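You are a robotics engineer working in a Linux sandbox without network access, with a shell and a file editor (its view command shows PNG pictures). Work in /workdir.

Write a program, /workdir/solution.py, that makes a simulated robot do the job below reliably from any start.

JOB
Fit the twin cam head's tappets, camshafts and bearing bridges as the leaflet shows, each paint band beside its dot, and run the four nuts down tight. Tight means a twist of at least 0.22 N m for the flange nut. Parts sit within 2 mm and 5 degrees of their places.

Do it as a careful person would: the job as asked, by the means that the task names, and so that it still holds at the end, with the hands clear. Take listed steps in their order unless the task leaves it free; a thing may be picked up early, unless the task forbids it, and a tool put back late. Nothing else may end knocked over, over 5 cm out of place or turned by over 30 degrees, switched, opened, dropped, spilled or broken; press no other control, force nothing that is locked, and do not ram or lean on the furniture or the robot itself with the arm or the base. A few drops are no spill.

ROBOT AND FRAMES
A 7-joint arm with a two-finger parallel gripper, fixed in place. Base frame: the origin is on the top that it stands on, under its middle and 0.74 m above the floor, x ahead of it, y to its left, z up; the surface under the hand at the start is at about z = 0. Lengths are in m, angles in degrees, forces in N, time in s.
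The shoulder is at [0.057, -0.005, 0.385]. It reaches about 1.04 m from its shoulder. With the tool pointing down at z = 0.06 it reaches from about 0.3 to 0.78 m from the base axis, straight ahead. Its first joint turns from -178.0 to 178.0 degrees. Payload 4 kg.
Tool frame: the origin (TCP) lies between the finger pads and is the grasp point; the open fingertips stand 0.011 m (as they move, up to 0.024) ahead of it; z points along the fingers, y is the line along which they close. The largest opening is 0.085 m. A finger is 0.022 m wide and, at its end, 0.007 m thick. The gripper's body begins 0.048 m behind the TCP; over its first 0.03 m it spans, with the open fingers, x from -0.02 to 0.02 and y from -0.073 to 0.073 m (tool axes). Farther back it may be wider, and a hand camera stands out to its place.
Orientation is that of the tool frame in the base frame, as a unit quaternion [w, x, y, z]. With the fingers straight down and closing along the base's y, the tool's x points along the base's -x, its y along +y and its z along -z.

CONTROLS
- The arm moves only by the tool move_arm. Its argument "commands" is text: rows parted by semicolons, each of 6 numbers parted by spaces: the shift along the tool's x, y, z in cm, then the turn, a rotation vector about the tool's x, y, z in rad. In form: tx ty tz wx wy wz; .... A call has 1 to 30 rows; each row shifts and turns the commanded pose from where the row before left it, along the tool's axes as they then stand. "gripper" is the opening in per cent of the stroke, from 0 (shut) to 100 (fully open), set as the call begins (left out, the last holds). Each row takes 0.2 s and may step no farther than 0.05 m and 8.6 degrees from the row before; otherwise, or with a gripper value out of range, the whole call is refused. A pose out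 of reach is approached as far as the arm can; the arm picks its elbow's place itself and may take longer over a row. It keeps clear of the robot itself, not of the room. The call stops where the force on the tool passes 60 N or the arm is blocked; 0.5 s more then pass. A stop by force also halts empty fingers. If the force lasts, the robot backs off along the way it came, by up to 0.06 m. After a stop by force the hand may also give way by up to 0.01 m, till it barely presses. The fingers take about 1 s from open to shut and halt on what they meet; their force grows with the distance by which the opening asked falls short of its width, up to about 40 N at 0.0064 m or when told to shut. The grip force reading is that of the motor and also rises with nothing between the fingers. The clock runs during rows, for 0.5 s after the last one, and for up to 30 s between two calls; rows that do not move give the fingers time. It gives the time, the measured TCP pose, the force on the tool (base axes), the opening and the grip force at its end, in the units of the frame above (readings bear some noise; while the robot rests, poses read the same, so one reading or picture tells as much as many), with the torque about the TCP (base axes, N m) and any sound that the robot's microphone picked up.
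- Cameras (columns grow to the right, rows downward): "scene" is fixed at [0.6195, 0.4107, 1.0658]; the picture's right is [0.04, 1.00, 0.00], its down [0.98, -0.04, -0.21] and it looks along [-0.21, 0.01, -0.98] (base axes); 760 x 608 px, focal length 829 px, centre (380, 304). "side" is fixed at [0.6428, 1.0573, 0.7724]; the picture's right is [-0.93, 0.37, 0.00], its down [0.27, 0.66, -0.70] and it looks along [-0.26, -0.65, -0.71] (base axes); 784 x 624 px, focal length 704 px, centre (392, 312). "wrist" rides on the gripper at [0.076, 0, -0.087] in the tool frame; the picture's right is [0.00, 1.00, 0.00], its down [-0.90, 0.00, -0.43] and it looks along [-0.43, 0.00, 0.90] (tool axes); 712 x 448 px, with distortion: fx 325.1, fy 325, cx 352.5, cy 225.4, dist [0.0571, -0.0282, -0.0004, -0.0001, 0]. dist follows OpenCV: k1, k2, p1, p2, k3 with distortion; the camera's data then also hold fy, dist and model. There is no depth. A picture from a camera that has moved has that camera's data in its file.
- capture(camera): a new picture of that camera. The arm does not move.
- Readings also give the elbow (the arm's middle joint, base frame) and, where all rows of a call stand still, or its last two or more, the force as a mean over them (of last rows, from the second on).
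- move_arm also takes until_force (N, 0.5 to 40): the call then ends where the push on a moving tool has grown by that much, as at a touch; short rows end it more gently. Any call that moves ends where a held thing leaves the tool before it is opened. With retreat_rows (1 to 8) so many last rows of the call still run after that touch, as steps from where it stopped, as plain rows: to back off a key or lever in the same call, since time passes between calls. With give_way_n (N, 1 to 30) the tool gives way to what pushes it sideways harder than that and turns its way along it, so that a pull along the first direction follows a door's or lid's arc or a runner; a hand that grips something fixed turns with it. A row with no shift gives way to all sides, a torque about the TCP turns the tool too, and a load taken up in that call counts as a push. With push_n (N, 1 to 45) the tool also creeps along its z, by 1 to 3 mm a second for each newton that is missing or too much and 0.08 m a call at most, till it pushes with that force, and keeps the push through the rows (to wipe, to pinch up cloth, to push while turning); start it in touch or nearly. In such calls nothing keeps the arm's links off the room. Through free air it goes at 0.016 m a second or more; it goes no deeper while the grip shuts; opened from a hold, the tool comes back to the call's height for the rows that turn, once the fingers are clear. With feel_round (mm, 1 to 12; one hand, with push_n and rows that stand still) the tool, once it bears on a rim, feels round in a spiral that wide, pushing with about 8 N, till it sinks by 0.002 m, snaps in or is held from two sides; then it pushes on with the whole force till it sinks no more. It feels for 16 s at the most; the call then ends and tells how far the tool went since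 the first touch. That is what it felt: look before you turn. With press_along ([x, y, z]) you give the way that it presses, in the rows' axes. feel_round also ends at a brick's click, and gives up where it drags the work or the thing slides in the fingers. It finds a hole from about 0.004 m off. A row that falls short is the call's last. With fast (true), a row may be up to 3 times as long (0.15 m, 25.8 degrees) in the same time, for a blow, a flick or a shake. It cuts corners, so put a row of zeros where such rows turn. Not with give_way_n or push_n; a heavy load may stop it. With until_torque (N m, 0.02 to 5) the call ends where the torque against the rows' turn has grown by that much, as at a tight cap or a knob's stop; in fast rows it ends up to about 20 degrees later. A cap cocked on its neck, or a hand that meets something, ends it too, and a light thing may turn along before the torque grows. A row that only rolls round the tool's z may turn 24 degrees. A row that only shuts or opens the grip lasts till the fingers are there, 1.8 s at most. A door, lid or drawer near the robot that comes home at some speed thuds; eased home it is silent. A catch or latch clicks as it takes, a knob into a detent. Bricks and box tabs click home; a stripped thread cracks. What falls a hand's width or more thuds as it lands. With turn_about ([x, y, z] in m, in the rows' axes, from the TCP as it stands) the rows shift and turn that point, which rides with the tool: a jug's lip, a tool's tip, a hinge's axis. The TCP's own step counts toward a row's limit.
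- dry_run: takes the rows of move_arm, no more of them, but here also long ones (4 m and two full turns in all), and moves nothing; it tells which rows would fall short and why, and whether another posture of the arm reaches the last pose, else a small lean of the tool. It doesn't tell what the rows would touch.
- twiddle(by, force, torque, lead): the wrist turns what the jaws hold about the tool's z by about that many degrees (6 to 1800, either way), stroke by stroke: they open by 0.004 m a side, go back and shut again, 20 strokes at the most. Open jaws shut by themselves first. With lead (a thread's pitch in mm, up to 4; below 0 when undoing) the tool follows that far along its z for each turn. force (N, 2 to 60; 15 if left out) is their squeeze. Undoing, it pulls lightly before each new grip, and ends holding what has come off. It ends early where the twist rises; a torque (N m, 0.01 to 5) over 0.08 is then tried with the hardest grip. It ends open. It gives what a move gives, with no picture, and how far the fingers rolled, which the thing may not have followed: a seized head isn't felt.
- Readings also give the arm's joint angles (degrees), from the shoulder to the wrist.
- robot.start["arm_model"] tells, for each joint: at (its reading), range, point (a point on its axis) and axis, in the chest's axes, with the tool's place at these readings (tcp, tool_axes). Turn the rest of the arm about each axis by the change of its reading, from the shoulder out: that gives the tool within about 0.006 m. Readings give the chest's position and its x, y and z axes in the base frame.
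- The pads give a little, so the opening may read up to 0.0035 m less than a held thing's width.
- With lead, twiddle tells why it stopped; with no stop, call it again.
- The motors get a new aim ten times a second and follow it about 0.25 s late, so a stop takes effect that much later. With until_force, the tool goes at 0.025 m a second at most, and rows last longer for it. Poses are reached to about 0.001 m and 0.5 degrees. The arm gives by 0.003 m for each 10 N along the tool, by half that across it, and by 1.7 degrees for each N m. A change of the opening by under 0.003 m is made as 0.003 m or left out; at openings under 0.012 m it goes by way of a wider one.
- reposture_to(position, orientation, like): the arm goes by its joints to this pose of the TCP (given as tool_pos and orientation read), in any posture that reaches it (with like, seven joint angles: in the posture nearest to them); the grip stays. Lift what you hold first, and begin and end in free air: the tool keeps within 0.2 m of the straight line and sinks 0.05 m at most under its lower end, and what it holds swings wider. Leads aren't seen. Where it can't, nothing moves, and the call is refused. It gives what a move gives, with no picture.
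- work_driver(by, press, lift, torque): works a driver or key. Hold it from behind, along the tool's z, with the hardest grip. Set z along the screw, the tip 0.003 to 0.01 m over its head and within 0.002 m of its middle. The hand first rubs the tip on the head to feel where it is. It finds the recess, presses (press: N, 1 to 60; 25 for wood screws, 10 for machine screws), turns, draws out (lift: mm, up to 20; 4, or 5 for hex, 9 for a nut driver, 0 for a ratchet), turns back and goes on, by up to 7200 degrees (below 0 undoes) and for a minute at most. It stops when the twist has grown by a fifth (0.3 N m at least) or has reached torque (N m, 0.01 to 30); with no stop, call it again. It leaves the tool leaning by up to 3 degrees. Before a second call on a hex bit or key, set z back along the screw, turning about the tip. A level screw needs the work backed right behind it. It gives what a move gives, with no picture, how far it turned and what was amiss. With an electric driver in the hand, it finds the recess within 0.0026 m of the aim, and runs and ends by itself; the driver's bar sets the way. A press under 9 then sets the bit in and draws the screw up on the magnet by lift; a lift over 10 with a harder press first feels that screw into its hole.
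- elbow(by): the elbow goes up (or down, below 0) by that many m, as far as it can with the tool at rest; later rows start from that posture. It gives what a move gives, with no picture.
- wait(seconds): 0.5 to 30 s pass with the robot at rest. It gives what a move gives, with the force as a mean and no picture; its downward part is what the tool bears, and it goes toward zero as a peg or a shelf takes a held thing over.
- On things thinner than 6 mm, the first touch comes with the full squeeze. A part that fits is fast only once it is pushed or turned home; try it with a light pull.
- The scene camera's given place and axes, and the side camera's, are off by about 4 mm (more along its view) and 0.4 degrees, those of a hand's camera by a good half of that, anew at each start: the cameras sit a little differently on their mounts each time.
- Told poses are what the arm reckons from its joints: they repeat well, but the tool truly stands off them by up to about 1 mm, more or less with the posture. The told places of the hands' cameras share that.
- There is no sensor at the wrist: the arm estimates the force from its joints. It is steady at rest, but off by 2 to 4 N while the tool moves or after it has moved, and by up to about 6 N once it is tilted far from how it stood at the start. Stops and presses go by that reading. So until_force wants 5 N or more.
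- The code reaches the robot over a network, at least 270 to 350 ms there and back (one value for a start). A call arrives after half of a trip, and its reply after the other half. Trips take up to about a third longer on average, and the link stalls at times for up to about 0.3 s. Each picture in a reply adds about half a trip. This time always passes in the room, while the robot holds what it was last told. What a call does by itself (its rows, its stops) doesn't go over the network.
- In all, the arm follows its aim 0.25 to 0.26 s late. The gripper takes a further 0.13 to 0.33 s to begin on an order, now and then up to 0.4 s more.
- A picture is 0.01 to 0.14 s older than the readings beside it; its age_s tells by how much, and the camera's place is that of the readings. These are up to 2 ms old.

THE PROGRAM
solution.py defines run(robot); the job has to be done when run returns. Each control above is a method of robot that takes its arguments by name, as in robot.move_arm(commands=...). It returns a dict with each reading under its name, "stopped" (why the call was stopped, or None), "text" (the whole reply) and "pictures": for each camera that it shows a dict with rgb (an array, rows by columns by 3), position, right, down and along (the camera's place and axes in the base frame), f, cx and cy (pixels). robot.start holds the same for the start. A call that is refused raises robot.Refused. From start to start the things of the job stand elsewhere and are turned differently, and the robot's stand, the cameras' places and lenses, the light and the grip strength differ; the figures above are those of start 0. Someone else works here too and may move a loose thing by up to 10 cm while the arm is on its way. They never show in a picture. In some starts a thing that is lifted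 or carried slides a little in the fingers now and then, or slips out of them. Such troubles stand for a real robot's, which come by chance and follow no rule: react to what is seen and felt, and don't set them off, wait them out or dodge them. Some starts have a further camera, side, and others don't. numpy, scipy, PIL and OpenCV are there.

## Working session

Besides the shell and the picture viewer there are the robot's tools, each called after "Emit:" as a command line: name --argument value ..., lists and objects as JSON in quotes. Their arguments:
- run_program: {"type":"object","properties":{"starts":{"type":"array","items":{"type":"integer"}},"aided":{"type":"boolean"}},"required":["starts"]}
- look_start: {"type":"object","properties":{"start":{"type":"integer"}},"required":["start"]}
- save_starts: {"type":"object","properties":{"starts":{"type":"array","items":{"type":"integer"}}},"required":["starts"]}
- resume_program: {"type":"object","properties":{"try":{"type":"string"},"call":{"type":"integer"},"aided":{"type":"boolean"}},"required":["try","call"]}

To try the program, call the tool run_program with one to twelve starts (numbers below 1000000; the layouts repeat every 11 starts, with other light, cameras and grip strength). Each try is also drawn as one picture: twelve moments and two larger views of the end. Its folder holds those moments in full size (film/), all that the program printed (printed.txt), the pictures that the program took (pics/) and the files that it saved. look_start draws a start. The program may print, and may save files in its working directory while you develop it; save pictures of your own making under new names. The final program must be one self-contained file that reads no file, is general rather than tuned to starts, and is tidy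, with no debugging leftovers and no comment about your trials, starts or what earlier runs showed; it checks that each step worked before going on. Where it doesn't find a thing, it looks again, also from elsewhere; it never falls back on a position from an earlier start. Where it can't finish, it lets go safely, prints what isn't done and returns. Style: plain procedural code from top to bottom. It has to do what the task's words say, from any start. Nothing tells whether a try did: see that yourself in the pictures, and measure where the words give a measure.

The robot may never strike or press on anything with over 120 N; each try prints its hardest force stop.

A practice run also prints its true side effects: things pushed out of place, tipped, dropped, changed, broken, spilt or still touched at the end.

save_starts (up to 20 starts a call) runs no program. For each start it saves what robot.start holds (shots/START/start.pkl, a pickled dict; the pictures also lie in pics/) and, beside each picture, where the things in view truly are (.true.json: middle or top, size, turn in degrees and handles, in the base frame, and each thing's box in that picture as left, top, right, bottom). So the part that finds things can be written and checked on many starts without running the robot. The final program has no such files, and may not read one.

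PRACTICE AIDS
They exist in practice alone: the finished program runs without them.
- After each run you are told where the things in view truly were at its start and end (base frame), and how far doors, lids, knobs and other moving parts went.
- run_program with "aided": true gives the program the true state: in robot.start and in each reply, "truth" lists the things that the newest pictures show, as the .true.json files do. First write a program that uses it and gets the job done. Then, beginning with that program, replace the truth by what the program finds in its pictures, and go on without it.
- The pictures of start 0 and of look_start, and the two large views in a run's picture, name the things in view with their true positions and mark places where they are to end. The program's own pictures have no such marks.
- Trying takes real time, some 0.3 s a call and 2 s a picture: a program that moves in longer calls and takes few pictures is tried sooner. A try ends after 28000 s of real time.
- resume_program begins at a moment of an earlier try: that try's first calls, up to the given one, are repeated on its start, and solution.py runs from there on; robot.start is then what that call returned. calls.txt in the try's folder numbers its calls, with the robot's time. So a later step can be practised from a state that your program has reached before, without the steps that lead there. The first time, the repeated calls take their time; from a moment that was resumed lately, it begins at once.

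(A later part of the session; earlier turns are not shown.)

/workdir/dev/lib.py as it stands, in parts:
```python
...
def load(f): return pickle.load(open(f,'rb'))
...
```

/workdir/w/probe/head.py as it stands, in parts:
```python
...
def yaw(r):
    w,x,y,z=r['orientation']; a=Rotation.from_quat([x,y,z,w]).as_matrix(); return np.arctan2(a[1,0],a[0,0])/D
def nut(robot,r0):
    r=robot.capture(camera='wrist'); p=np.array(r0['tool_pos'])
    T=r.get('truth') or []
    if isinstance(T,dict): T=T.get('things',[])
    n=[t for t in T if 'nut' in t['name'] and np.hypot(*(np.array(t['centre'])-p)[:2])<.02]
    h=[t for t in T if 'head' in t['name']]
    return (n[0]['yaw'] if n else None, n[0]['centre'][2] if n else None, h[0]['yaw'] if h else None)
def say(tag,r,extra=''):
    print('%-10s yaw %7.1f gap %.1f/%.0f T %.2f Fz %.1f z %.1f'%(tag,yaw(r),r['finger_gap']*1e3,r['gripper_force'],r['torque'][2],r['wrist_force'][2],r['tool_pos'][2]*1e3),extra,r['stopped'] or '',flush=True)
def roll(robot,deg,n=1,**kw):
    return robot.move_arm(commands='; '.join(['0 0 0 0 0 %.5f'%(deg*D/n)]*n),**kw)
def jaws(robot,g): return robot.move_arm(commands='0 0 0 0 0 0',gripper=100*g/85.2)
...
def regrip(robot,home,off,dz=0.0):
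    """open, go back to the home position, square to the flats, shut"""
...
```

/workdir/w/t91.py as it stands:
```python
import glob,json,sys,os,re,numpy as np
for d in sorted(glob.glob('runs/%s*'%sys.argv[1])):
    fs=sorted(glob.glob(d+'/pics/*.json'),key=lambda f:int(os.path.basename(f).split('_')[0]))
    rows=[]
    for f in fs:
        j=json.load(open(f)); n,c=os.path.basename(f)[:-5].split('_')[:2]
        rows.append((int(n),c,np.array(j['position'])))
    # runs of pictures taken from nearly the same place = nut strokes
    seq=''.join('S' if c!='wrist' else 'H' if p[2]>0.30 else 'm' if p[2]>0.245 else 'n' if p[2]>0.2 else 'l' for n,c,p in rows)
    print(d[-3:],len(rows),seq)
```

Emit:
run_program --starts '[122,123,124,125,126,127,128,129,130,131,132,133]'

```text
start 122: the program ran to its end; ended at 1229 s after 639 calls; force stops 0; side effects: none; picture: runs/048_start122/film.png
truly, at the start (base frame, m): twin cam head middle [0.387, 0.413, 0.058], turned 171.0 degrees; inlet tappet middle [0.328, 0.011, 0.017], turned 100.0 degrees; inlet tappet middle [0.319, 0.061, 0.017], turned 100.0 degrees; inlet tappet middle [0.311, 0.11, 0.017], turned 100.0 degrees; inlet tappet middle [0.302, 0.159, 0.017], turned 100.0 degrees; inlet camshaft middle [0.318, 0.678, 0.032], turned 85.0 degrees; exhaust tappet middle [0.382, 0.021, 0.017], turned 100.0 degrees; exhaust tappet middle [0.373, 0.07, 0.017], turned 100.0 degrees; exhaust tappet middle [0.365, 0.119, 0.017], turned 100.0 degrees; exhaust tappet middle [0.356, 0.169, 0.017], turned 100.0 degrees; exhaust camshaft middle [0.374, 0.673, 0.032], turned 85.0 degrees; bearing bridge middle [0.41, 0.625, 0.014], turned -5.0 degrees; bearing bridge middle [0.444, 0.622, 0.014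], turned -5.0 degrees; flange nut middle [0.436, 0.03, 0.015], turned 100.0 degrees; flange nut middle [0.428, 0.08, 0.015], turned 100.0 degrees; flange nut middle [0.419, 0.129, 0.015], turned 100.0 degrees
truly, at the end (base frame, m): twin cam head middle [0.389, 0.416, 0.058], turned 171.0 degrees; inlet tappet middle [0.311, 0.4, 0.058], turned 28.0 degrees; inlet tappet middle [0.351, 0.394, 0.058], turned 138.0 degrees; inlet tappet middle [0.419, 0.383, 0.058], turned 119.0 degrees; inlet tappet middle [0.46, 0.377, 0.058], turned 107.0 degrees; inlet camshaft middle [0.378, 0.39, 0.086], turned 171.0 degrees; exhaust tappet middle [0.319, 0.455, 0.058], turned 92.0 degrees; exhaust tappet middle [0.36, 0.449, 0.058], turned 169.0 degrees; exhaust tappet middle [0.428, 0.439, 0.058], turned 120.0 degrees; exhaust tappet middle [0.468, 0.432, 0.058], turned -86.0 degrees; exhaust camshaft middle [0.386, 0.445, 0.086], turned 171.0 degrees; bearing bridge middle [0.492, 0.401, 0.095], turned -9.0 degrees; bearing bridge middle [0.288, 0.432, 0.095], turned -9.0 degrees; flange nut middle [0.28, 0.385, 0.108], turned 92.0 degrees; flange nut middle [0.295, 0.479, 0.108], turned 64.0 degrees; flange nut middle [0.484, 0.353, 0.108], turned 124.0 degrees

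start 123: the program ran to its end; ended at 1333 s after 721 calls; force stops 0; side effects: none; picture: runs/048_start123/film.png
truly, at the start (base frame, m): twin cam head middle [0.343, 0.312, 0.058], turned 169.0 degrees; inlet tappet middle [0.736, 0.28, 0.017], turned -167.0 degrees; inlet tappet middle [0.688, 0.269, 0.017], turned -167.0 degrees; inlet tappet middle [0.639, 0.258, 0.017], turned -167.0 degrees; inlet tappet middle [0.59, 0.246, 0.017], turned -167.0 degrees; inlet camshaft middle [0.036, 0.265, 0.032], turned 172.0 degrees; exhaust tappet middle [0.724, 0.334, 0.017], turned -167.0 degrees; exhaust tappet middle [0.675, 0.323, 0.017], turned -167.0 degrees; exhaust tappet middle [0.627, 0.311, 0.017], turned -167.0 degrees; exhaust tappet middle [0.578, 0.3, 0.017], turned -167.0 degrees; exhaust camshaft middle [0.043, 0.32, 0.032], turned 172.0 degrees; bearing bridge middle [0.094, 0.353, 0.014], turned 82.0 degrees; bearing bridge middle [0.099, 0.387, 0.014], turned 82.0 degrees; flange nut middle [0.711, 0.388, 0.015], turned -167.0 degrees; flange nut middle [0.663, 0.376, 0.015], turned -167.0 degrees; flange nut middle [0.614, 0.365, 0.015], turned -167.0 degrees
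truly, at the end (base frame, m): twin cam head middle [0.346, 0.315, 0.058], turned 169.0 degrees; inlet tappet middle [0.267, 0.302, 0.058], turned 31.0 degrees; inlet tappet middle [0.307, 0.294, 0.058], turned -148.0 degrees; inlet tappet middle [0.375, 0.281, 0.058], turned -149.0 degrees; inlet tappet middle [0.415, 0.274, 0.058], turned 0.0 degrees; inlet camshaft middle [0.334, 0.289, 0.086], turned 169.0 degrees; exhaust tappet middle [0.277, 0.357, 0.058], turned -1.0 degrees; exhaust tappet middle [0.317, 0.349, 0.058], turned -131.0 degrees; exhaust tappet middle [0.385, 0.336, 0.058], turned -149.0 degrees; exhaust tappet middle [0.425, 0.329, 0.058], turned -1.0 degrees; exhaust camshaft middle [0.344, 0.344, 0.086], turned 169.0 degrees; bearing bridge middle [0.447, 0.296, 0.095], turned -11.0 degrees; bearing bridge middle [0.245, 0.335, 0.095], turned -11.0 degrees; flange nut middle [0.236, 0.288, 0.108], turned -151.0 degrees; flange nut middle [0.253, 0.381, 0.108], turned 119.0 degrees; flange nut middle [0.438, 0.249, 0.108], turned 179.0 degrees

start 124: the program ran to its end; ended at 1430 s after 732 calls; force stops 0; side effects: none; picture: runs/048_start124/film.png
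truly, at the start (base frame, m): twin cam head middle [0.36, 0.333, 0.058], turned 91.0 degrees; inlet tappet middle [0.298, -0.052, 0.017], turned 86.0 degrees; inlet tappet middle [0.302, -0.002, 0.017], turned 86.0 degrees; inlet tappet middle [0.305, 0.048, 0.017], turned 86.0 degrees; inlet tappet middle [0.309, 0.098, 0.017], turned 86.0 degrees; inlet camshaft middle [0.314, 0.629, 0.032], turned 92.0 degrees; exhaust tappet middle [0.353, -0.056, 0.017], turned 86.0 degrees; exhaust tappet middle [0.357, -0.006, 0.017], turned 86.0 degrees; exhaust tappet middle [0.36, 0.044, 0.017], turned 86.0 degrees; exhaust tappet middle [0.364, 0.094, 0.017], turned 86.0 degrees; exhaust camshaft middle [0.37, 0.631, 0.032], turned 92.0 degrees; bearing bridge middle [0.411, 0.587, 0.014], turned 2.0 degrees; bearing bridge middle [0.445, 0.588, 0.014], turned 2.0 degrees; flange nut middle [0.408, -0.06, 0.015], turned 86.0 degrees; flange nut middle [0.412, -0.01, 0.015], turned 86.0 degrees; flange nut middle [0.415, 0.04, 0.015], turned 86.0 degrees
truly, at the end (base frame, m): twin cam head middle [0.364, 0.331, 0.058], turned 91.0 degrees; inlet tappet middle [0.336, 0.406, 0.058], turned 73.0 degrees; inlet tappet middle [0.336, 0.365, 0.058], turned 118.0 degrees; inlet tappet middle [0.337, 0.296, 0.058], turned 118.0 degrees; inlet tappet middle [0.337, 0.255, 0.058], turned 101.0 degrees; inlet camshaft middle [0.336, 0.338, 0.086], turned 91.0 degrees; exhaust tappet middle [0.392, 0.407, 0.058], turned -12.0 degrees; exhaust tappet middle [0.392, 0.366, 0.058], turned 164.0 degrees; exhaust tappet middle [0.393, 0.297, 0.058], turned 120.0 degrees; exhaust tappet middle [0.393, 0.256, 0.058], turned 173.0 degrees; exhaust camshaft middle [0.392, 0.34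, 0.086], turned 91.0 degrees; bearing bridge middle [0.366, 0.228, 0.095], turned -90.0 degrees; bearing bridge middle [0.364, 0.434, 0.095], turned -89.0 degrees; flange nut middle [0.316, 0.434, 0.108], turned 12.0 degrees; flange nut middle [0.411, 0.435, 0.108], turned 133.0 degrees; flange nut middle [0.318, 0.228, 0.108], turned 43.0 degrees

start 125: the program ran to its end; ended at 1168 s after 607 calls; force stops 0; side effects: none; picture: runs/048_start125/film.png
truly, at the start (base frame, m): twin cam head middle [0.338, 0.327, 0.058], turned -102.0 degrees; inlet tappet middle [0.708, 0.281, 0.017], turned -179.0 degrees; inlet tappet middle [0.658, 0.28, 0.017], turned -179.0 degrees; inlet tappet middle [0.608, 0.278, 0.017], turned -179.0 degrees; inlet tappet middle [0.558, 0.277, 0.017], turned -179.0 degrees; inlet camshaft middle [0.014, 0.28, 0.032], turned -172.0 degrees; exhaust tappet middle [0.706, 0.336, 0.017], turned -179.0 degrees; exhaust tappet middle [0.656, 0.335, 0.017], turned -179.0 degrees; exhaust tappet middle [0.606, 0.333, 0.017], turned -179.0 degrees; exhaust tappet middle [0.556, 0.332, 0.017], turned -179.0 degrees; exhaust camshaft middle [0.006, 0.335, 0.032], turned -172.0 degrees; bearing bridge middle [0.045, 0.381, 0.014], turned 98.0 degrees; bearing bridge middle [0.04, 0.415, 0.014], turned 98.0 degrees; flange nut middle [0.705, 0.391, 0.015], turned -179.0 degrees; flange nut middle [0.655, 0.39, 0.015], turned -179.0 degrees; flange nut middle [0.605, 0.388, 0.015], turned -179.0 degrees
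truly, at the end (base frame, m): twin cam head middle [0.337, 0.328, 0.058], turned -102.0 degrees; inlet tappet middle [0.348, 0.248, 0.058], turned -101.0 degrees; inlet tappet middle [0.357, 0.288, 0.058], turned -158.0 degrees; inlet tappet middle [0.371, 0.355, 0.058], turned -159.0 degrees; inlet tappet middle [0.38, 0.395, 0.058], turned -158.0 degrees; inlet camshaft middle [0.363, 0.315, 0.086], turned -102.0 degrees; exhaust tappet middle [0.293, 0.26, 0.058], turned -1.0 degrees; exhaust tappet middle [0.302, 0.3, 0.058], turned -113.0 degrees; exhaust tappet middle [0.317, 0.367, 0.058], turned -157.0 degrees; exhaust tappet middle [0.326, 0.407, 0.058], turned 158.0 degrees; exhaust camshaft middle [0.308, 0.327, 0.086], turned -102.0 degrees; bearing bridge middle [0.359, 0.429, 0.095], turned 78.0 degrees; bearing bridge middle [0.315, 0.227, 0.095], turned 78.0 degrees; flange nut middle [0.361, 0.217, 0.108], turned -152.0 degrees; flange nut middle [0.268, 0.237, 0.108], turned 149.0 degrees; flange nut middle [0.405, 0.418, 0.108], turned 179.0 degrees

start 126: the program ran to its end; ended at 1355 s after 688 calls; force stops 0; side effects: none; picture: runs/048_start126/film.png
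truly, at the start (base frame, m): twin cam head middle [0.363, 0.289, 0.058], turned 156.0 degrees; inlet tappet middle [0.333, -0.07, 0.017], turned 101.0 degrees; inlet tappet middle [0.324, -0.021, 0.017], turned 101.0 degrees; inlet tappet middle [0.314, 0.028, 0.017], turned 101.0 degrees; inlet tappet middle [0.304, 0.077, 0.017], turned 101.0 degrees; inlet camshaft middle [0.317, 0.645, 0.032], turned 97.0 degrees; exhaust tappet middle [0.387, -0.059, 0.017], turned 101.0 degrees; exhaust tappet middle [0.378, -0.01, 0.017], turned 101.0 degrees; exhaust tappet middle [0.368, 0.039, 0.017], turned 101.0 degrees; exhaust tappet middle [0.358, 0.088, 0.017], turned 101.0 degrees; exhaust camshaft middle [0.373, 0.652, 0.032], turned 97.0 degrees; bearing bridge middle [0.418, 0.612, 0.014], turned 7.0 degrees; bearing bridge middle [0.452, 0.616, 0.014], turned 7.0 degrees; flange nut middle [0.441, -0.049, 0.015], turned 101.0 degrees; flange nut middle [0.432, 0.0, 0.015], turned 101.0 degrees; flange nut middle [0.422, 0.049, 0.015], turned 101.0 degrees
truly, at the end (base frame, m): twin cam head middle [0.369, 0.292, 0.058], turned 156.0 degrees; inlet tappet middle [0.288, 0.297, 0.058], turned 151.0 degrees; inlet tappet middle [0.326, 0.281, 0.058], turned 139.0 degrees; inlet tappet middle [0.389, 0.253, 0.058], turned 138.0 degrees; inlet tappet middle [0.426, 0.236, 0.058], turned 105.0 degrees; inlet camshaft middle [0.35, 0.27, 0.086], turned 156.0 degrees; exhaust tappet middle [0.311, 0.349, 0.058], turned 77.0 degrees; exhaust tappet middle [0.349, 0.332, 0.058], turned -175.0 degrees; exhaust tappet middle [0.412, 0.304, 0.058], turned 139.0 degrees; exhaust tappet middle [0.449, 0.287, 0.058], turned -103.0 degrees; exhaust camshaft middle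 [0.373, 0.321, 0.086], turned 156.0 degrees; bearing bridge middle [0.463, 0.251, 0.095], turned -24.0 degrees; bearing bridge middle [0.275, 0.334, 0.095], turned -24.0 degrees; flange nut middle [0.255, 0.291, 0.108], turned 139.0 degrees; flange nut middle [0.294, 0.377, 0.108], turned 48.0 degrees; flange nut middle [0.443, 0.207, 0.108], turned 108.0 degrees

start 127: the program ran to its end; ended at 1168 s after 596 calls; force stops 0; side effects: none; picture: runs/048_start127/film.png
truly, at the start (base frame, m): twin cam head middle [0.353, 0.415, 0.058], turned 159.0 degrees; inlet tappet middle [0.747, 0.35, 0.017], turned -161.0 degrees; inlet tappet middle [0.7, 0.333, 0.017], turned -161.0 degrees; inlet tappet middle [0.653, 0.317, 0.017], turned -161.0 degrees; inlet tappet middle [0.606, 0.301, 0.017], turned -161.0 degrees; inlet camshaft middle [0.028, 0.326, 0.032], turned 165.0 degrees; exhaust tappet middle [0.729, 0.402, 0.017], turned -161.0 degrees; exhaust tappet middle [0.682, 0.385, 0.017], turned -161.0 degrees; exhaust tappet middle [0.635, 0.369, 0.017], turned -161.0 degrees; exhaust tappet middle [0.588, 0.352, 0.017], turned -161.0 degrees; exhaust camshaft middle [0.042, 0.38, 0.032], turned 165.0 degrees; bearing bridge middle [0.096, 0.407, 0.014], turned 75.0 degrees; bearing bridge middle [0.105, 0.44, 0.014], turned 75.0 degrees; flange nut middle [0.711, 0.454, 0.015], turned -161.0 degrees; flange nut middle [0.664, 0.437, 0.015], turned -161.0 degrees; flange nut middle [0.617, 0.421, 0.015], turned -161.0 degrees
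truly, at the end (base frame, m): twin cam head middle [0.357, 0.417, 0.058], turned 159.0 degrees; inlet tappet middle [0.276, 0.419, 0.058], turned -59.0 degrees; inlet tappet middle [0.314, 0.404, 0.058], turned -138.0 degrees; inlet tappet middle [0.379, 0.379, 0.058], turned -140.0 degrees; inlet tappet middle [0.417, 0.364, 0.058], turned -5.0 degrees; inlet camshaft middle [0.34, 0.394, 0.086], turned 159.0 degrees; exhaust tappet middle [0.297, 0.471, 0.058], turned 10.0 degrees; exhaust tappet middle [0.335, 0.456, 0.058], turned -120.0 degrees; exhaust tappet middle [0.399, 0.431, 0.058], turned -133.0 degrees; exhaust tappet middle [0.437, 0.416, 0.058], turned -5.0 degrees; exhaust camshaft middle [0.361, 0.446, 0.086], turned 159.0 degrees; bearing bridge middle [0.261, 0.455, 0.095], turned 159.0 degrees; bearing bridge middle [0.453, 0.38, 0.095], turned -21.0 degrees; flange nut middle [0.243, 0.411, 0.108], turned -159.0 degrees; flange nut middle [0.278, 0.499, 0.108], turned 112.0 degrees; flange nut middle [0.435, 0.336, 0.108], turned 126.0 degrees

start 128: the program ran to its end; ended at 1386 s after 682 calls; force stops 0; side effects: none; picture: runs/048_start128/film.png
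truly, at the start (base frame, m): twin cam head middle [0.259, 0.321, 0.058], turned -107.0 degrees; inlet tappet middle [0.674, 0.251, 0.017], turned 170.0 degrees; inlet tappet middle [0.625, 0.26, 0.017], turned 170.0 degrees; inlet tappet middle [0.575, 0.268, 0.017], turned 170.0 degrees; inlet tappet middle [0.526, 0.277, 0.017], turned 170.0 degrees; inlet camshaft middle [-0.023, 0.271, 0.032], turned -177.0 degrees; exhaust tappet middle [0.683, 0.305, 0.017], turned 170.0 degrees; exhaust tappet middle [0.634, 0.314, 0.017], turned 170.0 degrees; exhaust tappet middle [0.585, 0.322, 0.017], turned 170.0 degrees; exhaust tappet middle [0.536, 0.331, 0.017], turned 170.0 degrees; exhaust camshaft middle [-0.026, 0.327, 0.032], turned -177.0 degrees; bearing bridge middle [0.017, 0.37, 0.014], turned 93.0 degrees; bearing bridge middle [0.015, 0.404, 0.014], turned 93.0 degrees; flange nut middle [0.693, 0.359, 0.015], turned 170.0 degrees; flange nut middle [0.643, 0.368, 0.015], turned 170.0 degrees; flange nut middle [0.594, 0.377, 0.015], turned 170.0 degrees
truly, at the end (base frame, m): twin cam head middle [0.257, 0.323, 0.058], turned -108.0 degrees; inlet tappet middle [0.26, 0.243, 0.058], turned -179.0 degrees; inlet tappet middle [0.273, 0.282, 0.058], turned -165.0 degrees; inlet tappet middle [0.294, 0.347, 0.058], turned -120.0 degrees; inlet tappet middle [0.307, 0.386, 0.058], turned -120.0 degrees; inlet camshaft middle [0.282, 0.307, 0.086], turned -108.0 degrees; exhaust tappet middle [0.207, 0.26, 0.058], turned -120.0 degrees; exhaust tappet middle [0.22, 0.299, 0.058], turned -165.0 degrees; exhaust tappet middle [0.241, 0.364, 0.058], turned -164.0 degrees; exhaust tappet middle [0.254, 0.403, 0.058], turned -165.0 degrees; exhaust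 camshaft middle [0.229, 0.325, 0.086], turned -108.0 degrees; bearing bridge middle [0.289, 0.421, 0.095], turned 72.0 degrees; bearing bridge middle [0.225, 0.225, 0.095], turned 72.0 degrees; flange nut middle [0.271, 0.21, 0.108], turned 174.0 degrees; flange nut middle [0.18, 0.24, 0.108], turned 144.0 degrees; flange nut middle [0.334, 0.406, 0.108], turned 174.0 degrees

start 129: the program ran to its end; ended at 1250 s after 662 calls; force stops 0; side effects: none; picture: runs/048_start129/film.png
truly, at the start (base frame, m): twin cam head middle [0.244, 0.327, 0.058], turned 78.0 degrees; inlet tappet middle [0.698, 0.304, 0.017], turned -160.0 degrees; inlet tappet middle [0.651, 0.287, 0.017], turned -160.0 degrees; inlet tappet middle [0.604, 0.27, 0.017], turned -160.0 degrees; inlet tappet middle [0.556, 0.253, 0.017], turned -160.0 degrees; inlet camshaft middle [-0.013, 0.25, 0.032], turned 174.0 degrees; exhaust tappet middle [0.679, 0.356, 0.017], turned -160.0 degrees; exhaust tappet middle [0.632, 0.339, 0.017], turned -160.0 degrees; exhaust tappet middle [0.585, 0.322, 0.017], turned -160.0 degrees; exhaust tappet middle [0.538, 0.305, 0.017], turned -160.0 degrees; exhaust camshaft middle [-0.008, 0.305, 0.032], turned 174.0 degrees; bearing bridge middle [0.042, 0.34, 0.014], turned 84.0 degrees; bearing bridge middle [0.045, 0.374, 0.014], turned 84.0 degrees; flange nut middle [0.661, 0.407, 0.015], turned -160.0 degrees; flange nut middle [0.614, 0.391, 0.015], turned -160.0 degrees; flange nut middle [0.567, 0.374, 0.015], turned -160.0 degrees
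truly, at the end (base frame, m): twin cam head middle [0.249, 0.324, 0.058], turned 78.0 degrees; inlet tappet middle [0.238, 0.403, 0.058], turned -84.0 degrees; inlet tappet middle [0.229, 0.363, 0.058], turned -129.0 degrees; inlet tappet middle [0.215, 0.296, 0.058], turned -129.0 degrees; inlet tappet middle [0.206, 0.256, 0.058], turned -84.0 degrees; inlet camshaft middle [0.223, 0.336, 0.086], turned 78.0 degrees; exhaust tappet middle [0.292, 0.392, 0.058], turned -139.0 degrees; exhaust tappet middle [0.284, 0.352, 0.058], turned -93.0 degrees; exhaust tappet middle [0.27, 0.284, 0.058], turned -138.0 degrees; exhaust tappet middle [0.261, 0.244, 0.058], turned -129.0 degrees; exhaust camshaft middle [0.278, 0.325, 0.086], turned 78.0 degrees; bearing bridge middle [0.228, 0.223, 0.095], turned 78.0 degrees; bearing bridge middle [0.271, 0.424, 0.095], turned 78.0 degrees; flange nut middle [0.224, 0.434, 0.108], turned -180.0 degrees; flange nut middle [0.317, 0.415, 0.108], turned -120.0 degrees; flange nut middle [0.182, 0.233, 0.108], turned -150.0 degrees

start 130: the program ran to its end; ended at 1478 s after 781 calls; force stops 0; side effects: none; picture: runs/048_start130/film.png
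truly, at the start (base frame, m): twin cam head middle [0.476, 0.002, 0.058], turned 5.0 degrees; inlet tappet middle [0.707, -0.306, 0.017], turned 144.0 degrees; inlet tappet middle [0.666, -0.277, 0.017], turned 144.0 degrees; inlet tappet middle [0.626, -0.248, 0.017], turned 144.0 degrees; inlet tappet middle [0.585, -0.218, 0.017], turned 144.0 degrees; inlet camshaft middle [0.196, 0.183, 0.032], turned 139.0 degrees; exhaust tappet middle [0.739, -0.262, 0.017], turned 144.0 degrees; exhaust tappet middle [0.699, -0.233, 0.017], turned 144.0 degrees; exhaust tappet middle [0.658, -0.203, 0.017], turned 144.0 degrees; exhaust tappet middle [0.618, -0.174, 0.017], turned 144.0 degrees; exhaust camshaft middle [0.233, 0.225, 0.032], turned 139.0 degrees; bearing bridge middle [0.293, 0.225, 0.014], turned 49.0 degrees; bearing bridge middle [0.316, 0.25, 0.014], turned 49.0 degrees; flange nut middle [0.771, -0.218, 0.015], turned 144.0 degrees; flange nut middle [0.731, -0.188, 0.015], turned 144.0 degrees; flange nut middle [0.69, -0.159, 0.015], turned 144.0 degrees
truly, at the end (base frame, m): twin cam head middle [0.474, -0.007, 0.058], turned 3.0 degrees; inlet tappet middle [0.547, 0.025, 0.058], turned -153.0 degrees; inlet tappet middle [0.506, 0.023, 0.058], turned 163.0 degrees; inlet tappet middle [0.438, 0.019, 0.058], turned 172.0 degrees; inlet tappet middle [0.397, 0.017, 0.058], turned -108.0 degrees; inlet camshaft middle [0.48, 0.022, 0.086], turned 3.0 degrees; exhaust tappet middle [0.55, -0.031, 0.058], turned 150.0 degrees; exhaust tappet middle [0.509, -0.033, 0.058], turned -165.0 degrees; exhaust tappet middle [0.441, -0.037, 0.058], turned 163.0 degrees; exhaust tappet middle [0.4, -0.039, 0.058], turned 163.0 degrees; exhaust camshaft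 middle [0.483, -0.034, 0.086], turned 3.0 degrees; bearing bridge middle [0.37, -0.012, 0.095], turned 3.0 degrees; bearing bridge middle [0.576, -0.002, 0.095], turned 3.0 degrees; flange nut middle [0.574, 0.046, 0.108], turned 45.0 degrees; flange nut middle [0.579, -0.049, 0.108], turned 105.0 degrees; flange nut middle [0.368, 0.035, 0.108], turned 75.0 degrees

start 131: the program ran to its end; ended at 1765 s after 815 calls; force stops 0; side effects: none; picture: runs/048_start131/film.png
truly, at the start (base frame, m): twin cam head middle [0.321, 0.405, 0.058], turned 175.0 degrees; inlet tappet middle [0.719, 0.318, 0.017], turned -177.0 degrees; inlet tappet middle [0.669, 0.316, 0.017], turned -177.0 degrees; inlet tappet middle [0.62, 0.313, 0.017], turned -177.0 degrees; inlet tappet middle [0.57, 0.31, 0.017], turned -177.0 degrees; inlet camshaft middle [0.033, 0.323, 0.032], turned -169.0 degrees; exhaust tappet middle [0.716, 0.373, 0.017], turned -177.0 degrees; exhaust tappet middle [0.666, 0.37, 0.017], turned -177.0 degrees; exhaust tappet middle [0.616, 0.368, 0.017], turned -177.0 degrees; exhaust tappet middle [0.566, 0.365, 0.017], turned -177.0 degrees; exhaust camshaft middle [0.022, 0.378, 0.032], turned -169.0 degrees; bearing bridge middle [0.058, 0.427, 0.014], turned 101.0 degrees; bearing bridge middle [0.052, 0.46, 0.014], turned 101.0 degrees; flange nut middle [0.713, 0.428, 0.015], turned -177.0 degrees; flange nut middle [0.663, 0.425, 0.015], turned -177.0 degrees; flange nut middle [0.613, 0.422, 0.015], turned -177.0 degrees
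truly, at the end (base frame, m): twin cam head middle [0.322, 0.406, 0.058], turned 175.0 degrees; inlet tappet middle [0.245, 0.385, 0.058], turned 119.0 degrees; inlet tappet middle [0.285, 0.382, 0.058], turned -152.0 degrees; inlet tappet middle [0.354, 0.376, 0.058], turned -152.0 degrees; inlet tappet middle [0.395, 0.372, 0.058], turned 90.0 degrees; inlet camshaft middle [0.313, 0.379, 0.086], turned 175.0 degrees; exhaust tappet middle [0.249, 0.441, 0.058], turned 3.0 degrees; exhaust tappet middle [0.29, 0.437, 0.058], turned -131.0 degrees; exhaust tappet middle [0.359, 0.431, 0.058], turned -152.0 degrees; exhaust tappet middle [0.4, 0.427, 0.058], turned 0.0 degrees; exhaust camshaft middle [0.318, 0.435, 0.086], turned 175.0 degrees; bearing bridge middle [0.425, 0.397, 0.095], turned -5.0 degrees; bearing bridge middle [0.22, 0.416, 0.095], turned -5.0 degrees; flange nut middle [0.215, 0.368, 0.108], turned -144.0 degrees; flange nut middle [0.224, 0.463, 0.108], turned 127.0 degrees; flange nut middle [0.42, 0.35, 0.108], turned -174.0 degrees

start 132: the program ran to its end; ended at 1427 s after 725 calls; force stops 0; side effects: none; picture: runs/048_start132/film.png
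truly, at the start (base frame, m): twin cam head middle [0.41, 0.368, 0.058], turned 11.0 degrees; inlet tappet middle [0.333, 0.043, 0.017], turned 96.0 degrees; inlet tappet middle [0.327, 0.092, 0.017], turned 96.0 degrees; inlet tappet middle [0.322, 0.142, 0.017], turned 96.0 degrees; inlet tappet middle [0.316, 0.192, 0.017], turned 96.0 degrees; inlet camshaft middle [0.302, 0.682, 0.032], turned 89.0 degrees; exhaust tappet middle [0.387, 0.049, 0.017], turned 96.0 degrees; exhaust tappet middle [0.382, 0.098, 0.017], turned 96.0 degrees; exhaust tappet middle [0.376, 0.148, 0.017], turned 96.0 degrees; exhaust tappet middle [0.371, 0.198, 0.017], turned 96.0 degrees; exhaust camshaft middle [0.358, 0.681, 0.032], turned 89.0 degrees; bearing bridge middle [0.397, 0.635, 0.014], turned -1.0 degrees; bearing bridge middle [0.431, 0.634, 0.014], turned -1.0 degrees; flange nut middle [0.442, 0.055, 0.015], turned 96.0 degrees; flange nut middle [0.437, 0.104, 0.015], turned 96.0 degrees; flange nut middle [0.431, 0.154, 0.015], turned 96.0 degrees
truly, at the end (base frame, m): twin cam head middle [0.41, 0.366, 0.058], turned 11.0 degrees; inlet tappet middle [0.478, 0.408, 0.058], turned -68.0 degrees; inlet tappet middle [0.438, 0.4, 0.058], turned 121.0 degrees; inlet tappet middle [0.37, 0.387, 0.058], turned 118.0 degrees; inlet tappet middle [0.33, 0.38, 0.058], turned 75.0 degrees; inlet camshaft middle [0.411, 0.395, 0.086], turned 11.0 degrees; exhaust tappet middle [0.489, 0.353, 0.058], turned -104.0 degrees; exhaust tappet middle [0.449, 0.345, 0.058], turned 157.0 degrees; exhaust tappet middle [0.381, 0.332, 0.058], turned 121.0 degrees; exhaust tappet middle [0.341, 0.325, 0.058], turned 112.0 degrees; exhaust camshaft middle [0.423, 0.34, 0.086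], turned 11.0 degrees; bearing bridge middle [0.511, 0.385, 0.095], turned 11.0 degrees; bearing bridge middle [0.308, 0.347, 0.095], turned 11.0 degrees; flange nut middle [0.502, 0.432, 0.108], turned 142.0 degrees; flange nut middle [0.52, 0.339, 0.108], turned 144.0 degrees; flange nut middle [0.3, 0.394, 0.108], turned 84.0 degrees

start 133: the program ran to its end; ended at 1107 s after 592 calls; force stops 0; side effects: none; picture: runs/048_start133/film.png
truly, at the start (base frame, m): twin cam head middle [0.387, 0.413, 0.058], turned 171.0 degrees; inlet tappet middle [0.328, 0.011, 0.017], turned 100.0 degrees; inlet tappet middle [0.319, 0.061, 0.017], turned 100.0 degrees; inlet tappet middle [0.311, 0.11, 0.017], turned 100.0 degrees; inlet tappet middle [0.302, 0.159, 0.017], turned 100.0 degrees; inlet camshaft middle [0.318, 0.678, 0.032], turned 85.0 degrees; exhaust tappet middle [0.382, 0.021, 0.017], turned 100.0 degrees; exhaust tappet middle [0.373, 0.07, 0.017], turned 100.0 degrees; exhaust tappet middle [0.365, 0.119, 0.017], turned 100.0 degrees; exhaust tappet middle [0.356, 0.169, 0.017], turned 100.0 degrees; exhaust camshaft middle [0.374, 0.673, 0.032], turned 85.0 degrees; bearing bridge middle [0.41, 0.625, 0.014], turned -5.0 degrees; bearing bridge middle [0.444, 0.622, 0.014], turned -5.0 degrees; flange nut middle [0.436, 0.03, 0.015], turned 100.0 degrees; flange nut middle [0.428, 0.08, 0.015], turned 100.0 degrees; flange nut middle [0.419, 0.129, 0.015], turned 100.0 degrees
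truly, at the end (base frame, m): twin cam head middle [0.391, 0.417, 0.058], turned 171.0 degrees; inlet tappet middle [0.313, 0.401, 0.058], turned 95.0 degrees; inlet tappet middle [0.353, 0.395, 0.058], turned 138.0 degrees; inlet tappet middle [0.421, 0.384, 0.058], turned 118.0 degrees; inlet tappet middle [0.462, 0.378, 0.058], turned 107.0 degrees; inlet camshaft middle [0.379, 0.391, 0.086], turned 171.0 degrees; exhaust tappet middle [0.321, 0.457, 0.058], turned 93.0 degrees; exhaust tappet middle [0.361, 0.45, 0.058], turned -177.0 degrees; exhaust tappet middle [0.43, 0.44, 0.058], turned 115.0 degrees; exhaust tappet middle [0.47, 0.433, 0.058], turned -87.0 degrees; exhaust camshaft middle [0.387, 0.446, 0.086], turned 171.0 degrees; bearing bridge middle [0.493, 0.402, 0.095], turned -9.0 degrees; bearing bridge middle [0.29, 0.433, 0.095], turned -9.0 degrees; flange nut middle [0.282, 0.386, 0.108], turned 92.0 degrees; flange nut middle [0.297, 0.48, 0.108], turned 63.0 degrees; flange nut middle [0.486, 0.355, 0.108], turned 94.0 degrees
```

```bash
cd /workdir; for d in runs/048*; do echo "$d printed[$(cat $d/printed.txt | tr '\n' ' ')]"; done; python3 w/t91.py 048; python3 - <<'EOF'
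import glob,os,json,numpy as np
d='runs/048_start127'
fs=sorted(glob.glob(d+'/pics/*.json'),key=lambda f:int(os.path.basename(f).split('_')[0]))
calls=[l.split() for l in open(d+'/calls.txt')]
caps=[c for c in calls if c[-1]=='capture']
info={}
for f,c in zip(fs[3:],caps):
    j=json.load(open(f)); r=np.array(j['right']); a=np.array(j['along']); p=np.array(j['position'])
    info[c[0]]=(os.path.basename(f),p,np.degrees(np.arctan2(r[1],r[0])).round(1))
t=0
for c in calls:
    if 370<int(c[0])<500: print(c[0],'%.1f'%(float(c[1])-t),c[-1],*info.get(c[0],''))
    t=float(c[1])
EOF
```

```text
runs/048_start122 printed[]
runs/048_start123 printed[]
runs/048_start124 printed[]
runs/048_start125 printed[]
runs/048_start126 printed[]
runs/048_start127 printed[]
runs/048_start128 printed[]
runs/048_start129 printed[]
runs/048_start130 printed[]
runs/048_start131 printed[]
runs/048_start132 printed[]
runs/048_start133 printed[]
122 146 HSSSHmmmSHHHHHHmlmlnmlmlnmlmlnmlmlnmlmlnmlmlnmlmlnmlmlnHHHHHHmlmnnmlmnnHHHHHHmlmnmmlmmmHHHHHHmlmnmnnnnnnnnmlmnmnnnnnnnnmlmnmnnnnnnnnmlmnmnnnnnnnnn
123 149 HSSSHmmmSHHHHHHmlmlnmlmlnmlmlnmlmlnmlmlnmlmlnmlmlnmlmlnHHHHHHmlmnnmlmnnHHHHHHmlmnmmlmmmHHHHHHmlmnmnnnnnnnnmlmnmnnnnnnnnmlmnmnnnnnnnnnmlmmnmnnnnnnnnnn
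124 159 HSSSHmmmSHHHHHHmlmlnmlmlnmlmlnmlmlnmlmlnmlmlnmlmlnmlmlnHHHHHHmlmnnmlmnnHHHHHHmlmmmmlmmmHHHHHHmlmnmnnnnnnnnnnnmlmnmnnnnnnnnnnnmlmnmnnnnnnnnnnnnnmlmnmnnnnnnnnnnn
125 145 HSSSHmmmSHHHHHHmlmlnmlmnnmlmlnmlmlnmlmlnmlmlnmlmlnmlmlnHHHHHHmlmnnmlmnnHHHHHHmlmmmmlmnmHHHHHHmlmnmnnnnnnnnmlmnmnnnnnnnnmlmnmnnnnnnnnmlmmmnnnnnnnn
126 159 HSSSHmmmSHHHHHHmlmlnmlmlnmlmlnmlmlnmlmlnmlmlnmlmlnmlmlnHHHHHHmlmnnmlmnnHHHHHHmlmmmmlmmmHHHHHHmlmnmnnnnnnnnnnnnmlmnmnnnnnnnnnnnnmlmnmnnnnnnnnnnnmlmnmnnnnnnnnnnn
127 141 HSSSHmmmSHHHHHHmlmlnmlmlnmlmlnnlnllmlmlnmlmlnmlmlnnlnllHHHHHHmlmnnmlmnnHHHHHHmlmnmmlmnmHHHHHHmlmnmnnnnnnnmlmnmnnnnnnnmlmmmnnnnnnnmlmmmnnnnnnn
128 161 HSSSHmmmSHHHHHHmlmlnmlmlnmlmlnmlmlnmlmlnmlmlnmlmlnmlmlnHHHHHHmlmnnmlmnnHHHHHHmlmnmmlmnnHHHHHHmlmnmnnnnnnnnnnnnmlmnmnnnnnnnnnnnnmlmnmnnnnnnnnnnnnmlmnmnnnnnnnnnnnn
129 143 HSSSHmmmSHHHHHHmlmlnmlmlnmlmlnmlmlnmlmlnmlmlnmlmlnmlmlnHHHHHHmlmnnmlmnnHHHHHHmlmnmmlmnmHHHHHHmlmnmnnnnnnnmlmnnmnnnnnnnnmlmnmnnnnnnnmlmmmnnnnnnn
130 165 HSSSHmmmSHHHHHHmlmlnmlmlnmlmlnmlmlnmlmlnmlmlnmlmlnmlmlnHHHHHHmlmnnmlmnnHHHHHHmlmnnmlmnmHHHHHHmlmnmnnnnnnnnnnnnnmlmnmnnnnnnnnnnnnnnmlmnmnnnnnnnnnnnnmlmmmnnnnnnnnnnnnn
131 189 HSSSHmmmSHHHHHHmlmlnmlmlnmlmlnmlHHHHHHHllllllllllllHHHHHHHllllmlmlnmlmlnmlmlnmlmlnnlnlnHHHHHHmlmnnmlmnnHHHHHHmlmmmmlmmmHHHHHHmlmnmnnnnnnnnnnnmlmnmnnnnnnnnnnnmlmmmnnnnnnnnnnnmlmmmnnnnnnnnnnn
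132 163 HSSSHmmmSHHHHHHmlmlnmlmlnmlmlnmlmlnmlmlnmlmlnmlmlnmlmlnHHHHHHmlmnnmlmnnHHHHHHmlmmmmlmmmHHHHHHmlmnnmnnnnnnnnnnnnmlmnmnnnnnnnnnnnnmlmnmnnnnnnnnnnnnmlmnmnnnnnnnnnnnnn
133 142 HSSSHmmmSHHHHHHmlmlnmlmlnmlmlnmlmlnmlmlnmlmlnmlmllnmlmlnHHHHHHmlmnnmlmnnHHHHHHmlmmmmlmmmHHHHHHmlmnmnnnnnnnmlmnmnnnnnnnmlmnmnnnnnnnmlmnmnnnnnnn
371 0.3 capture 419_wrist.json [0.4589 0.405  0.2433] -21.5
372 1.7 move_arm
373 1.4 move_arm
374 1.9 move_arm
375 1.4 move_arm
376 1.6 move_arm
377 3.2 move_arm
378 1.3 move_arm
379 0.3 capture 427_wrist.json [0.3611 0.3612 0.2607] 68.6
380 1.9 move_arm
381 1.7 move_arm
382 7.1 move_arm
383 1.5 move_arm
384 5.4 move_arm
385 0.3 capture 434_wrist.json [0.3567 0.3439 0.2284] 81.9
386 1.4 move_arm
387 1.6 move_arm
388 5.3 move_arm
389 1.6 move_arm
390 5.3 move_arm
391 0.3 capture 440_wrist.json [0.3579 0.3445 0.228 ] 81.8
392 1.3 move_arm
393 1.7 move_arm
394 5.3 move_arm
395 1.5 move_arm
396 5.3 move_arm
397 0.3 capture 447_wrist.json [0.3579 0.3438 0.2262] 81.9
398 1.3 move_arm
399 1.7 move_arm
400 5.3 move_arm
401 1.4 move_arm
402 5.4 move_arm
403 0.3 capture 453_wrist.json [0.3582 0.3445 0.2254] 81.8
404 1.3 move_arm
405 1.7 move_arm
406 5.3 move_arm
407 1.9 move_arm
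408 5.3 move_arm
409 0.4 capture 459_wrist.json [0.3583 0.3449 0.2244] 81.7
410 1.3 move_arm
411 1.7 move_arm
412 5.3 move_arm
413 1.5 move_arm
414 5.2 move_arm
415 0.4 capture 466_wrist.json [0.3589 0.3449 0.2235] 81.7
416 1.4 move_arm
417 1.7 move_arm
418 6.1 move_arm
419 1.3 move_arm
420 2.1 move_arm
421 5.2 move_arm
422 0.3 capture 473_wrist.json [0.357  0.3438 0.2224] 81.8
423 1.4 move_arm
424 1.6 move_arm
425 2.6 move_arm
426 1.2 move_arm
427 1.3 move_arm
428 1.2 move_arm
429 1.4 move_arm
430 1.3 move_arm
431 1.4 move_arm
432 1.2 move_arm
433 1.4 move_arm
434 1.3 move_arm
435 0.4 dry_run
436 0.4 dry_run
437 2.6 move_arm
438 0.3 capture 490_wrist.json [0.7047 0.487  0.2632] -40.9
439 2.1 move_arm
440 0.3 capture 492_wrist.json [0.7054 0.4846 0.1646] -40.8
441 2.9 move_arm
442 1.6 move_arm
443 4.2 move_arm
444 0.3 capture 496_wrist.json [0.3351 0.475  0.2621] -111.0
445 1.3 move_arm
446 0.3 capture 498_wrist.json [0.3367 0.4755 0.2509] -111.0
447 1.7 move_arm
448 1.5 move_arm
449 1.6 move_arm
450 1.3 move_arm
451 1.7 move_arm
452 6.8 move_arm
453 1.3 move_arm
454 0.3 capture 506_wrist.json [0.2173 0.4492 0.2602] 128.7
455 1.7 move_arm
456 1.7 move_arm
457 5.7 move_arm
458 1.5 move_arm
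459 5.4 move_arm
460 0.3 capture 513_wrist.json [0.2034 0.4762 0.2278] 106.5
461 1.4 move_arm
462 1.7 move_arm
463 7.6 move_arm
464 1.4 move_arm
465 5.4 move_arm
466 0.3 capture 519_wrist.json [0.2033 0.4752 0.2274] 106.6
467 1.4 move_arm
468 1.7 move_arm
469 5.8 move_arm
470 1.9 move_arm
471 5.4 move_arm
472 0.3 capture 525_wrist.json [0.2042 0.4758 0.2263] 106.4
473 1.4 move_arm
474 1.6 move_arm
475 5.4 move_arm
476 1.4 move_arm
477 5.5 move_arm
478 0.5 capture 532_wrist.json [0.2045 0.4758 0.2252] 106.7
479 1.3 move_arm
480 1.7 move_arm
481 5.4 move_arm
482 1.5 move_arm
483 5.3 move_arm
484 0.3 capture 538_wrist.json [0.2046 0.4767 0.2248] 106.6
485 1.4 move_arm
486 1.6 move_arm
487 5.0 move_arm
488 1.2 move_arm
489 1.3 move_arm
490 1.3 move_arm
491 1.2 move_arm
492 1.2 move_arm
493 1.3 move_arm
494 1.3 move_arm
495 1.2 move_arm
496 1.2 move_arm
497 1.3 move_arm
498 1.3 move_arm
499 4.5 move_arm
```

```bash
cd /workdir; sed -n 5,46p src/p2.py; sed -n '/^def grips_of/,/^def workable/p' src/p3.py; ls dev w | head -150 | tr '\n' ' '
```

```text
def told_pose(picture):
    u, _, v = np.linalg.svd(np.array([picture['right'], picture['down'], picture['along']], float).T)
    return vec(*picture['position']), u @ v


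def camera_of(picture, on_hand):
    cam = SimpleNamespace(
        image=picture['rgb'].astype(np.float32), told=told_pose(picture),
        focus=vec(picture['f'], picture.get('fy', picture['f'])), centre=vec(picture['cx'], picture['cy']),
        dist=picture.get('dist', np.zeros(5)), on_hand=on_hand, tool=arm.pose, before=None)
    if on_hand:
        cam.image *= world.balance
        cam.image = masked(cam, gripper_boxes(arm.pose, arm.gap), 0.0015)
    return cam


def snapshot(name='wrist'):
    """A new picture. The hand camera's told place is also the steadiest reading of the tool's pose."""
    picture = arm.robot.capture(camera=name)['pictures'][name]
    if name == 'wrist':
        pose = compose(told_pose(picture), inverse(arm.camera))
        arm.bias += 0.15 * (arm.pose[0] - pose[0])
        arm.pose = pose
        refine_aim()
    return camera_of(picture, name == 'wrist')


def eye_of(cam):
    return compose(cam.told, world.mount) if cam.on_hand else cam.told


def project(cam, points):
    position, axes = eye_of(cam)
    local = (points - position) @ axes
    x, y = np.moveaxis(local[..., :2] / np.maximum(local[..., 2:], 0.005), -1, 0)
    k1, k2, p1, p2, k3 = cam.dist
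    r = np.minimum(x * x + y * y, 2.0)
    gain = 1 + r * (k1 + r * (k2 + r * k3))
    bent = np.stack([x * gain + 2 * p1 * x * y + p2 * (r + 2 * x * x),
                     y * gain + 2 * p2 * x * y + p1 * (r + 2 * y * y)], -1)
    return np.clip(bent * cam.focus + cam.centre, -5000, 5000)

def grips_of(thing, place):
    """Poses of the tool in the part's frame, each with the poses in which it can then be put, and with a price.

    The hand leans sideways only on a camshaft. One that has rolled is turned back as far as the hand can lean.
    """
    part, roll = PARTS[thing.kind], np.arctan2(*thing.pose[1][2, 1:])
    shaft = part.shape == 'camshaft'
    leans = {(lean - roll, lean, np.clip(wrap(lean - roll), -most, most)) for lean in np.arange(-36, 37, 3) * DEG
             for most in (vec(36, 18) * DEG)[:1 + thing.stray]}
    variants = product(leans, (0, np.pi), (0, 0.007)) if shaft else [((0, 0, 0), 0, 0)]
    for pitch, ((turn, first, last), side, less) in product(np.arange(-24, 25, 3) * DEG, variants):
        lean, left = max(abs(first), abs(last)), wrap(last - turn)
        corner = (0.004 if part.shape == 'nut' else 0.011) * abs(np.sin(pitch)) + 0.017 * np.sin(lean)
        depth, axes = (part.bite - less - corner) / np.cos(lean), attitude(side, (pitch, 0))
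        tips = vec(0.008 * shaft, 0, -depth)
        grip = compose(rolled(ORIGIN, turn), (tips - tip_length(part.width) * axes[:, 2], axes))
        puts = turns_of(raised(rolled(place, left), max(0.014 * abs(np.sin(left)) - 0.008, 0)),
                        {'bridge': 2, 'camshaft': 1}.get(part.shape, 24))
        if depth > 0.003:
            yield grip, puts, 14 * np.hypot(pitch, lean) + 600 * less + 40 * abs(left)


def turns_of(pose, count):
    return [spun(pose, k * 2 * np.pi / count) for k in range(count)]


def workable(tool):
dev: base0.py base1.py build.py e1.py e2.py e3.py e4.py e5.py e6.py e7.py e8.py ed.py ev.sh lib.py mkresume.py mont.py o_cam.py o_mix.py o_tap.py off.py pics.py sm.sh smoke.py tail.py x_deep.py x_drop.py x_offset.py x_resume.py x_short.py x_slip.py x_truth.py  w: a.png b.png ba.pkl c.png camcases.pkl camcases2.pkl drops.py dry.pkl e1.py e24.py e25.py e26.py e30.py e31.py e32.py e33.py e34.py e35.py e90.py e91.py e92.py e93.py e94.py end_film.png end_wrist.png ends020.pkl final_v27.py final_v28.py final_v29.py first_nut.png i_0.png i_1.png i_10.png i_11.png i_2.png i_3.png i_4.png i_5.png i_6.png i_7.png i_8.png i_9.png insp.py m0.png m1.png m2.png mount0.pkl o.txt o1.txt o2.txt probe slip.png smoke sol_026.py src_v14 src_v16 src_v19 src_v20 src_v21 src_v22 src_v23 src_v24 src_v25 src_v26 src_v27 src_v28 src_v29 sus.py t1.py t10.py t11.py t12.py t13.py t14.py t15.py t16.py t17.py t18.py t19.py t2.py t20.py t21.py t22.py t23.py t24.py t25.py t26.py t27.py t28.py t29.py t3.py t30.py t31.py t4.py t40.py t41.py t42.py t43.py t44.py t45.py t46.py t47.py t48.py t5.py t50.py t51.py t52.py t53.py t54.py t55.py t56.py t57.py t58.py t59.py t6.py t60.py 
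```

```bash
cd /workdir; cp w/probe/head.py solution.py; cat >> solution.py <<'EOF'
def run(robot):
    r=robot.start; n=nut(robot,r); say('start',r,n)
    home=(np.array(r['tool_pos']),yaw(r)+30); off=30
    r=jaws(robot,24)
    for k in range(3):
        r=regrip(robot,home,off); say('grip',r,nut(robot,r))
        if abs(r['finger_gap']-.0129)>.0008:
            off+=30; continue
        for j in range(12):
            r=roll(robot,4); say('step',r,nut(robot,r))
            if r['finger_gap']>.0139: break
    jaws(robot,21)
EOF
python3 - <<'EOF'
import cv2,numpy as np,glob,os,json
def tile(d,n):
    im=cv2.imread('/workdir/runs/%s/pics/%s_wrist.png'%(d,n))[150:330,270:450]; im=cv2.resize(im,None,fx=2.1,fy=2.1,interpolation=cv2.INTER_CUBIC)
    cv2.putText(im,'%s %s'%(d[-3:],n),(5,20),0,.7,(0,255,255),2); return im
t=[tile('048_start127',n) for n in (417,419,427,434,440,459,466,473)]
cv2.imwrite('/workdir/w/a.png',np.vstack([np.hstack(t[:4]),np.hstack(t[4:])]))
EOF
```

```text
(no output)
```

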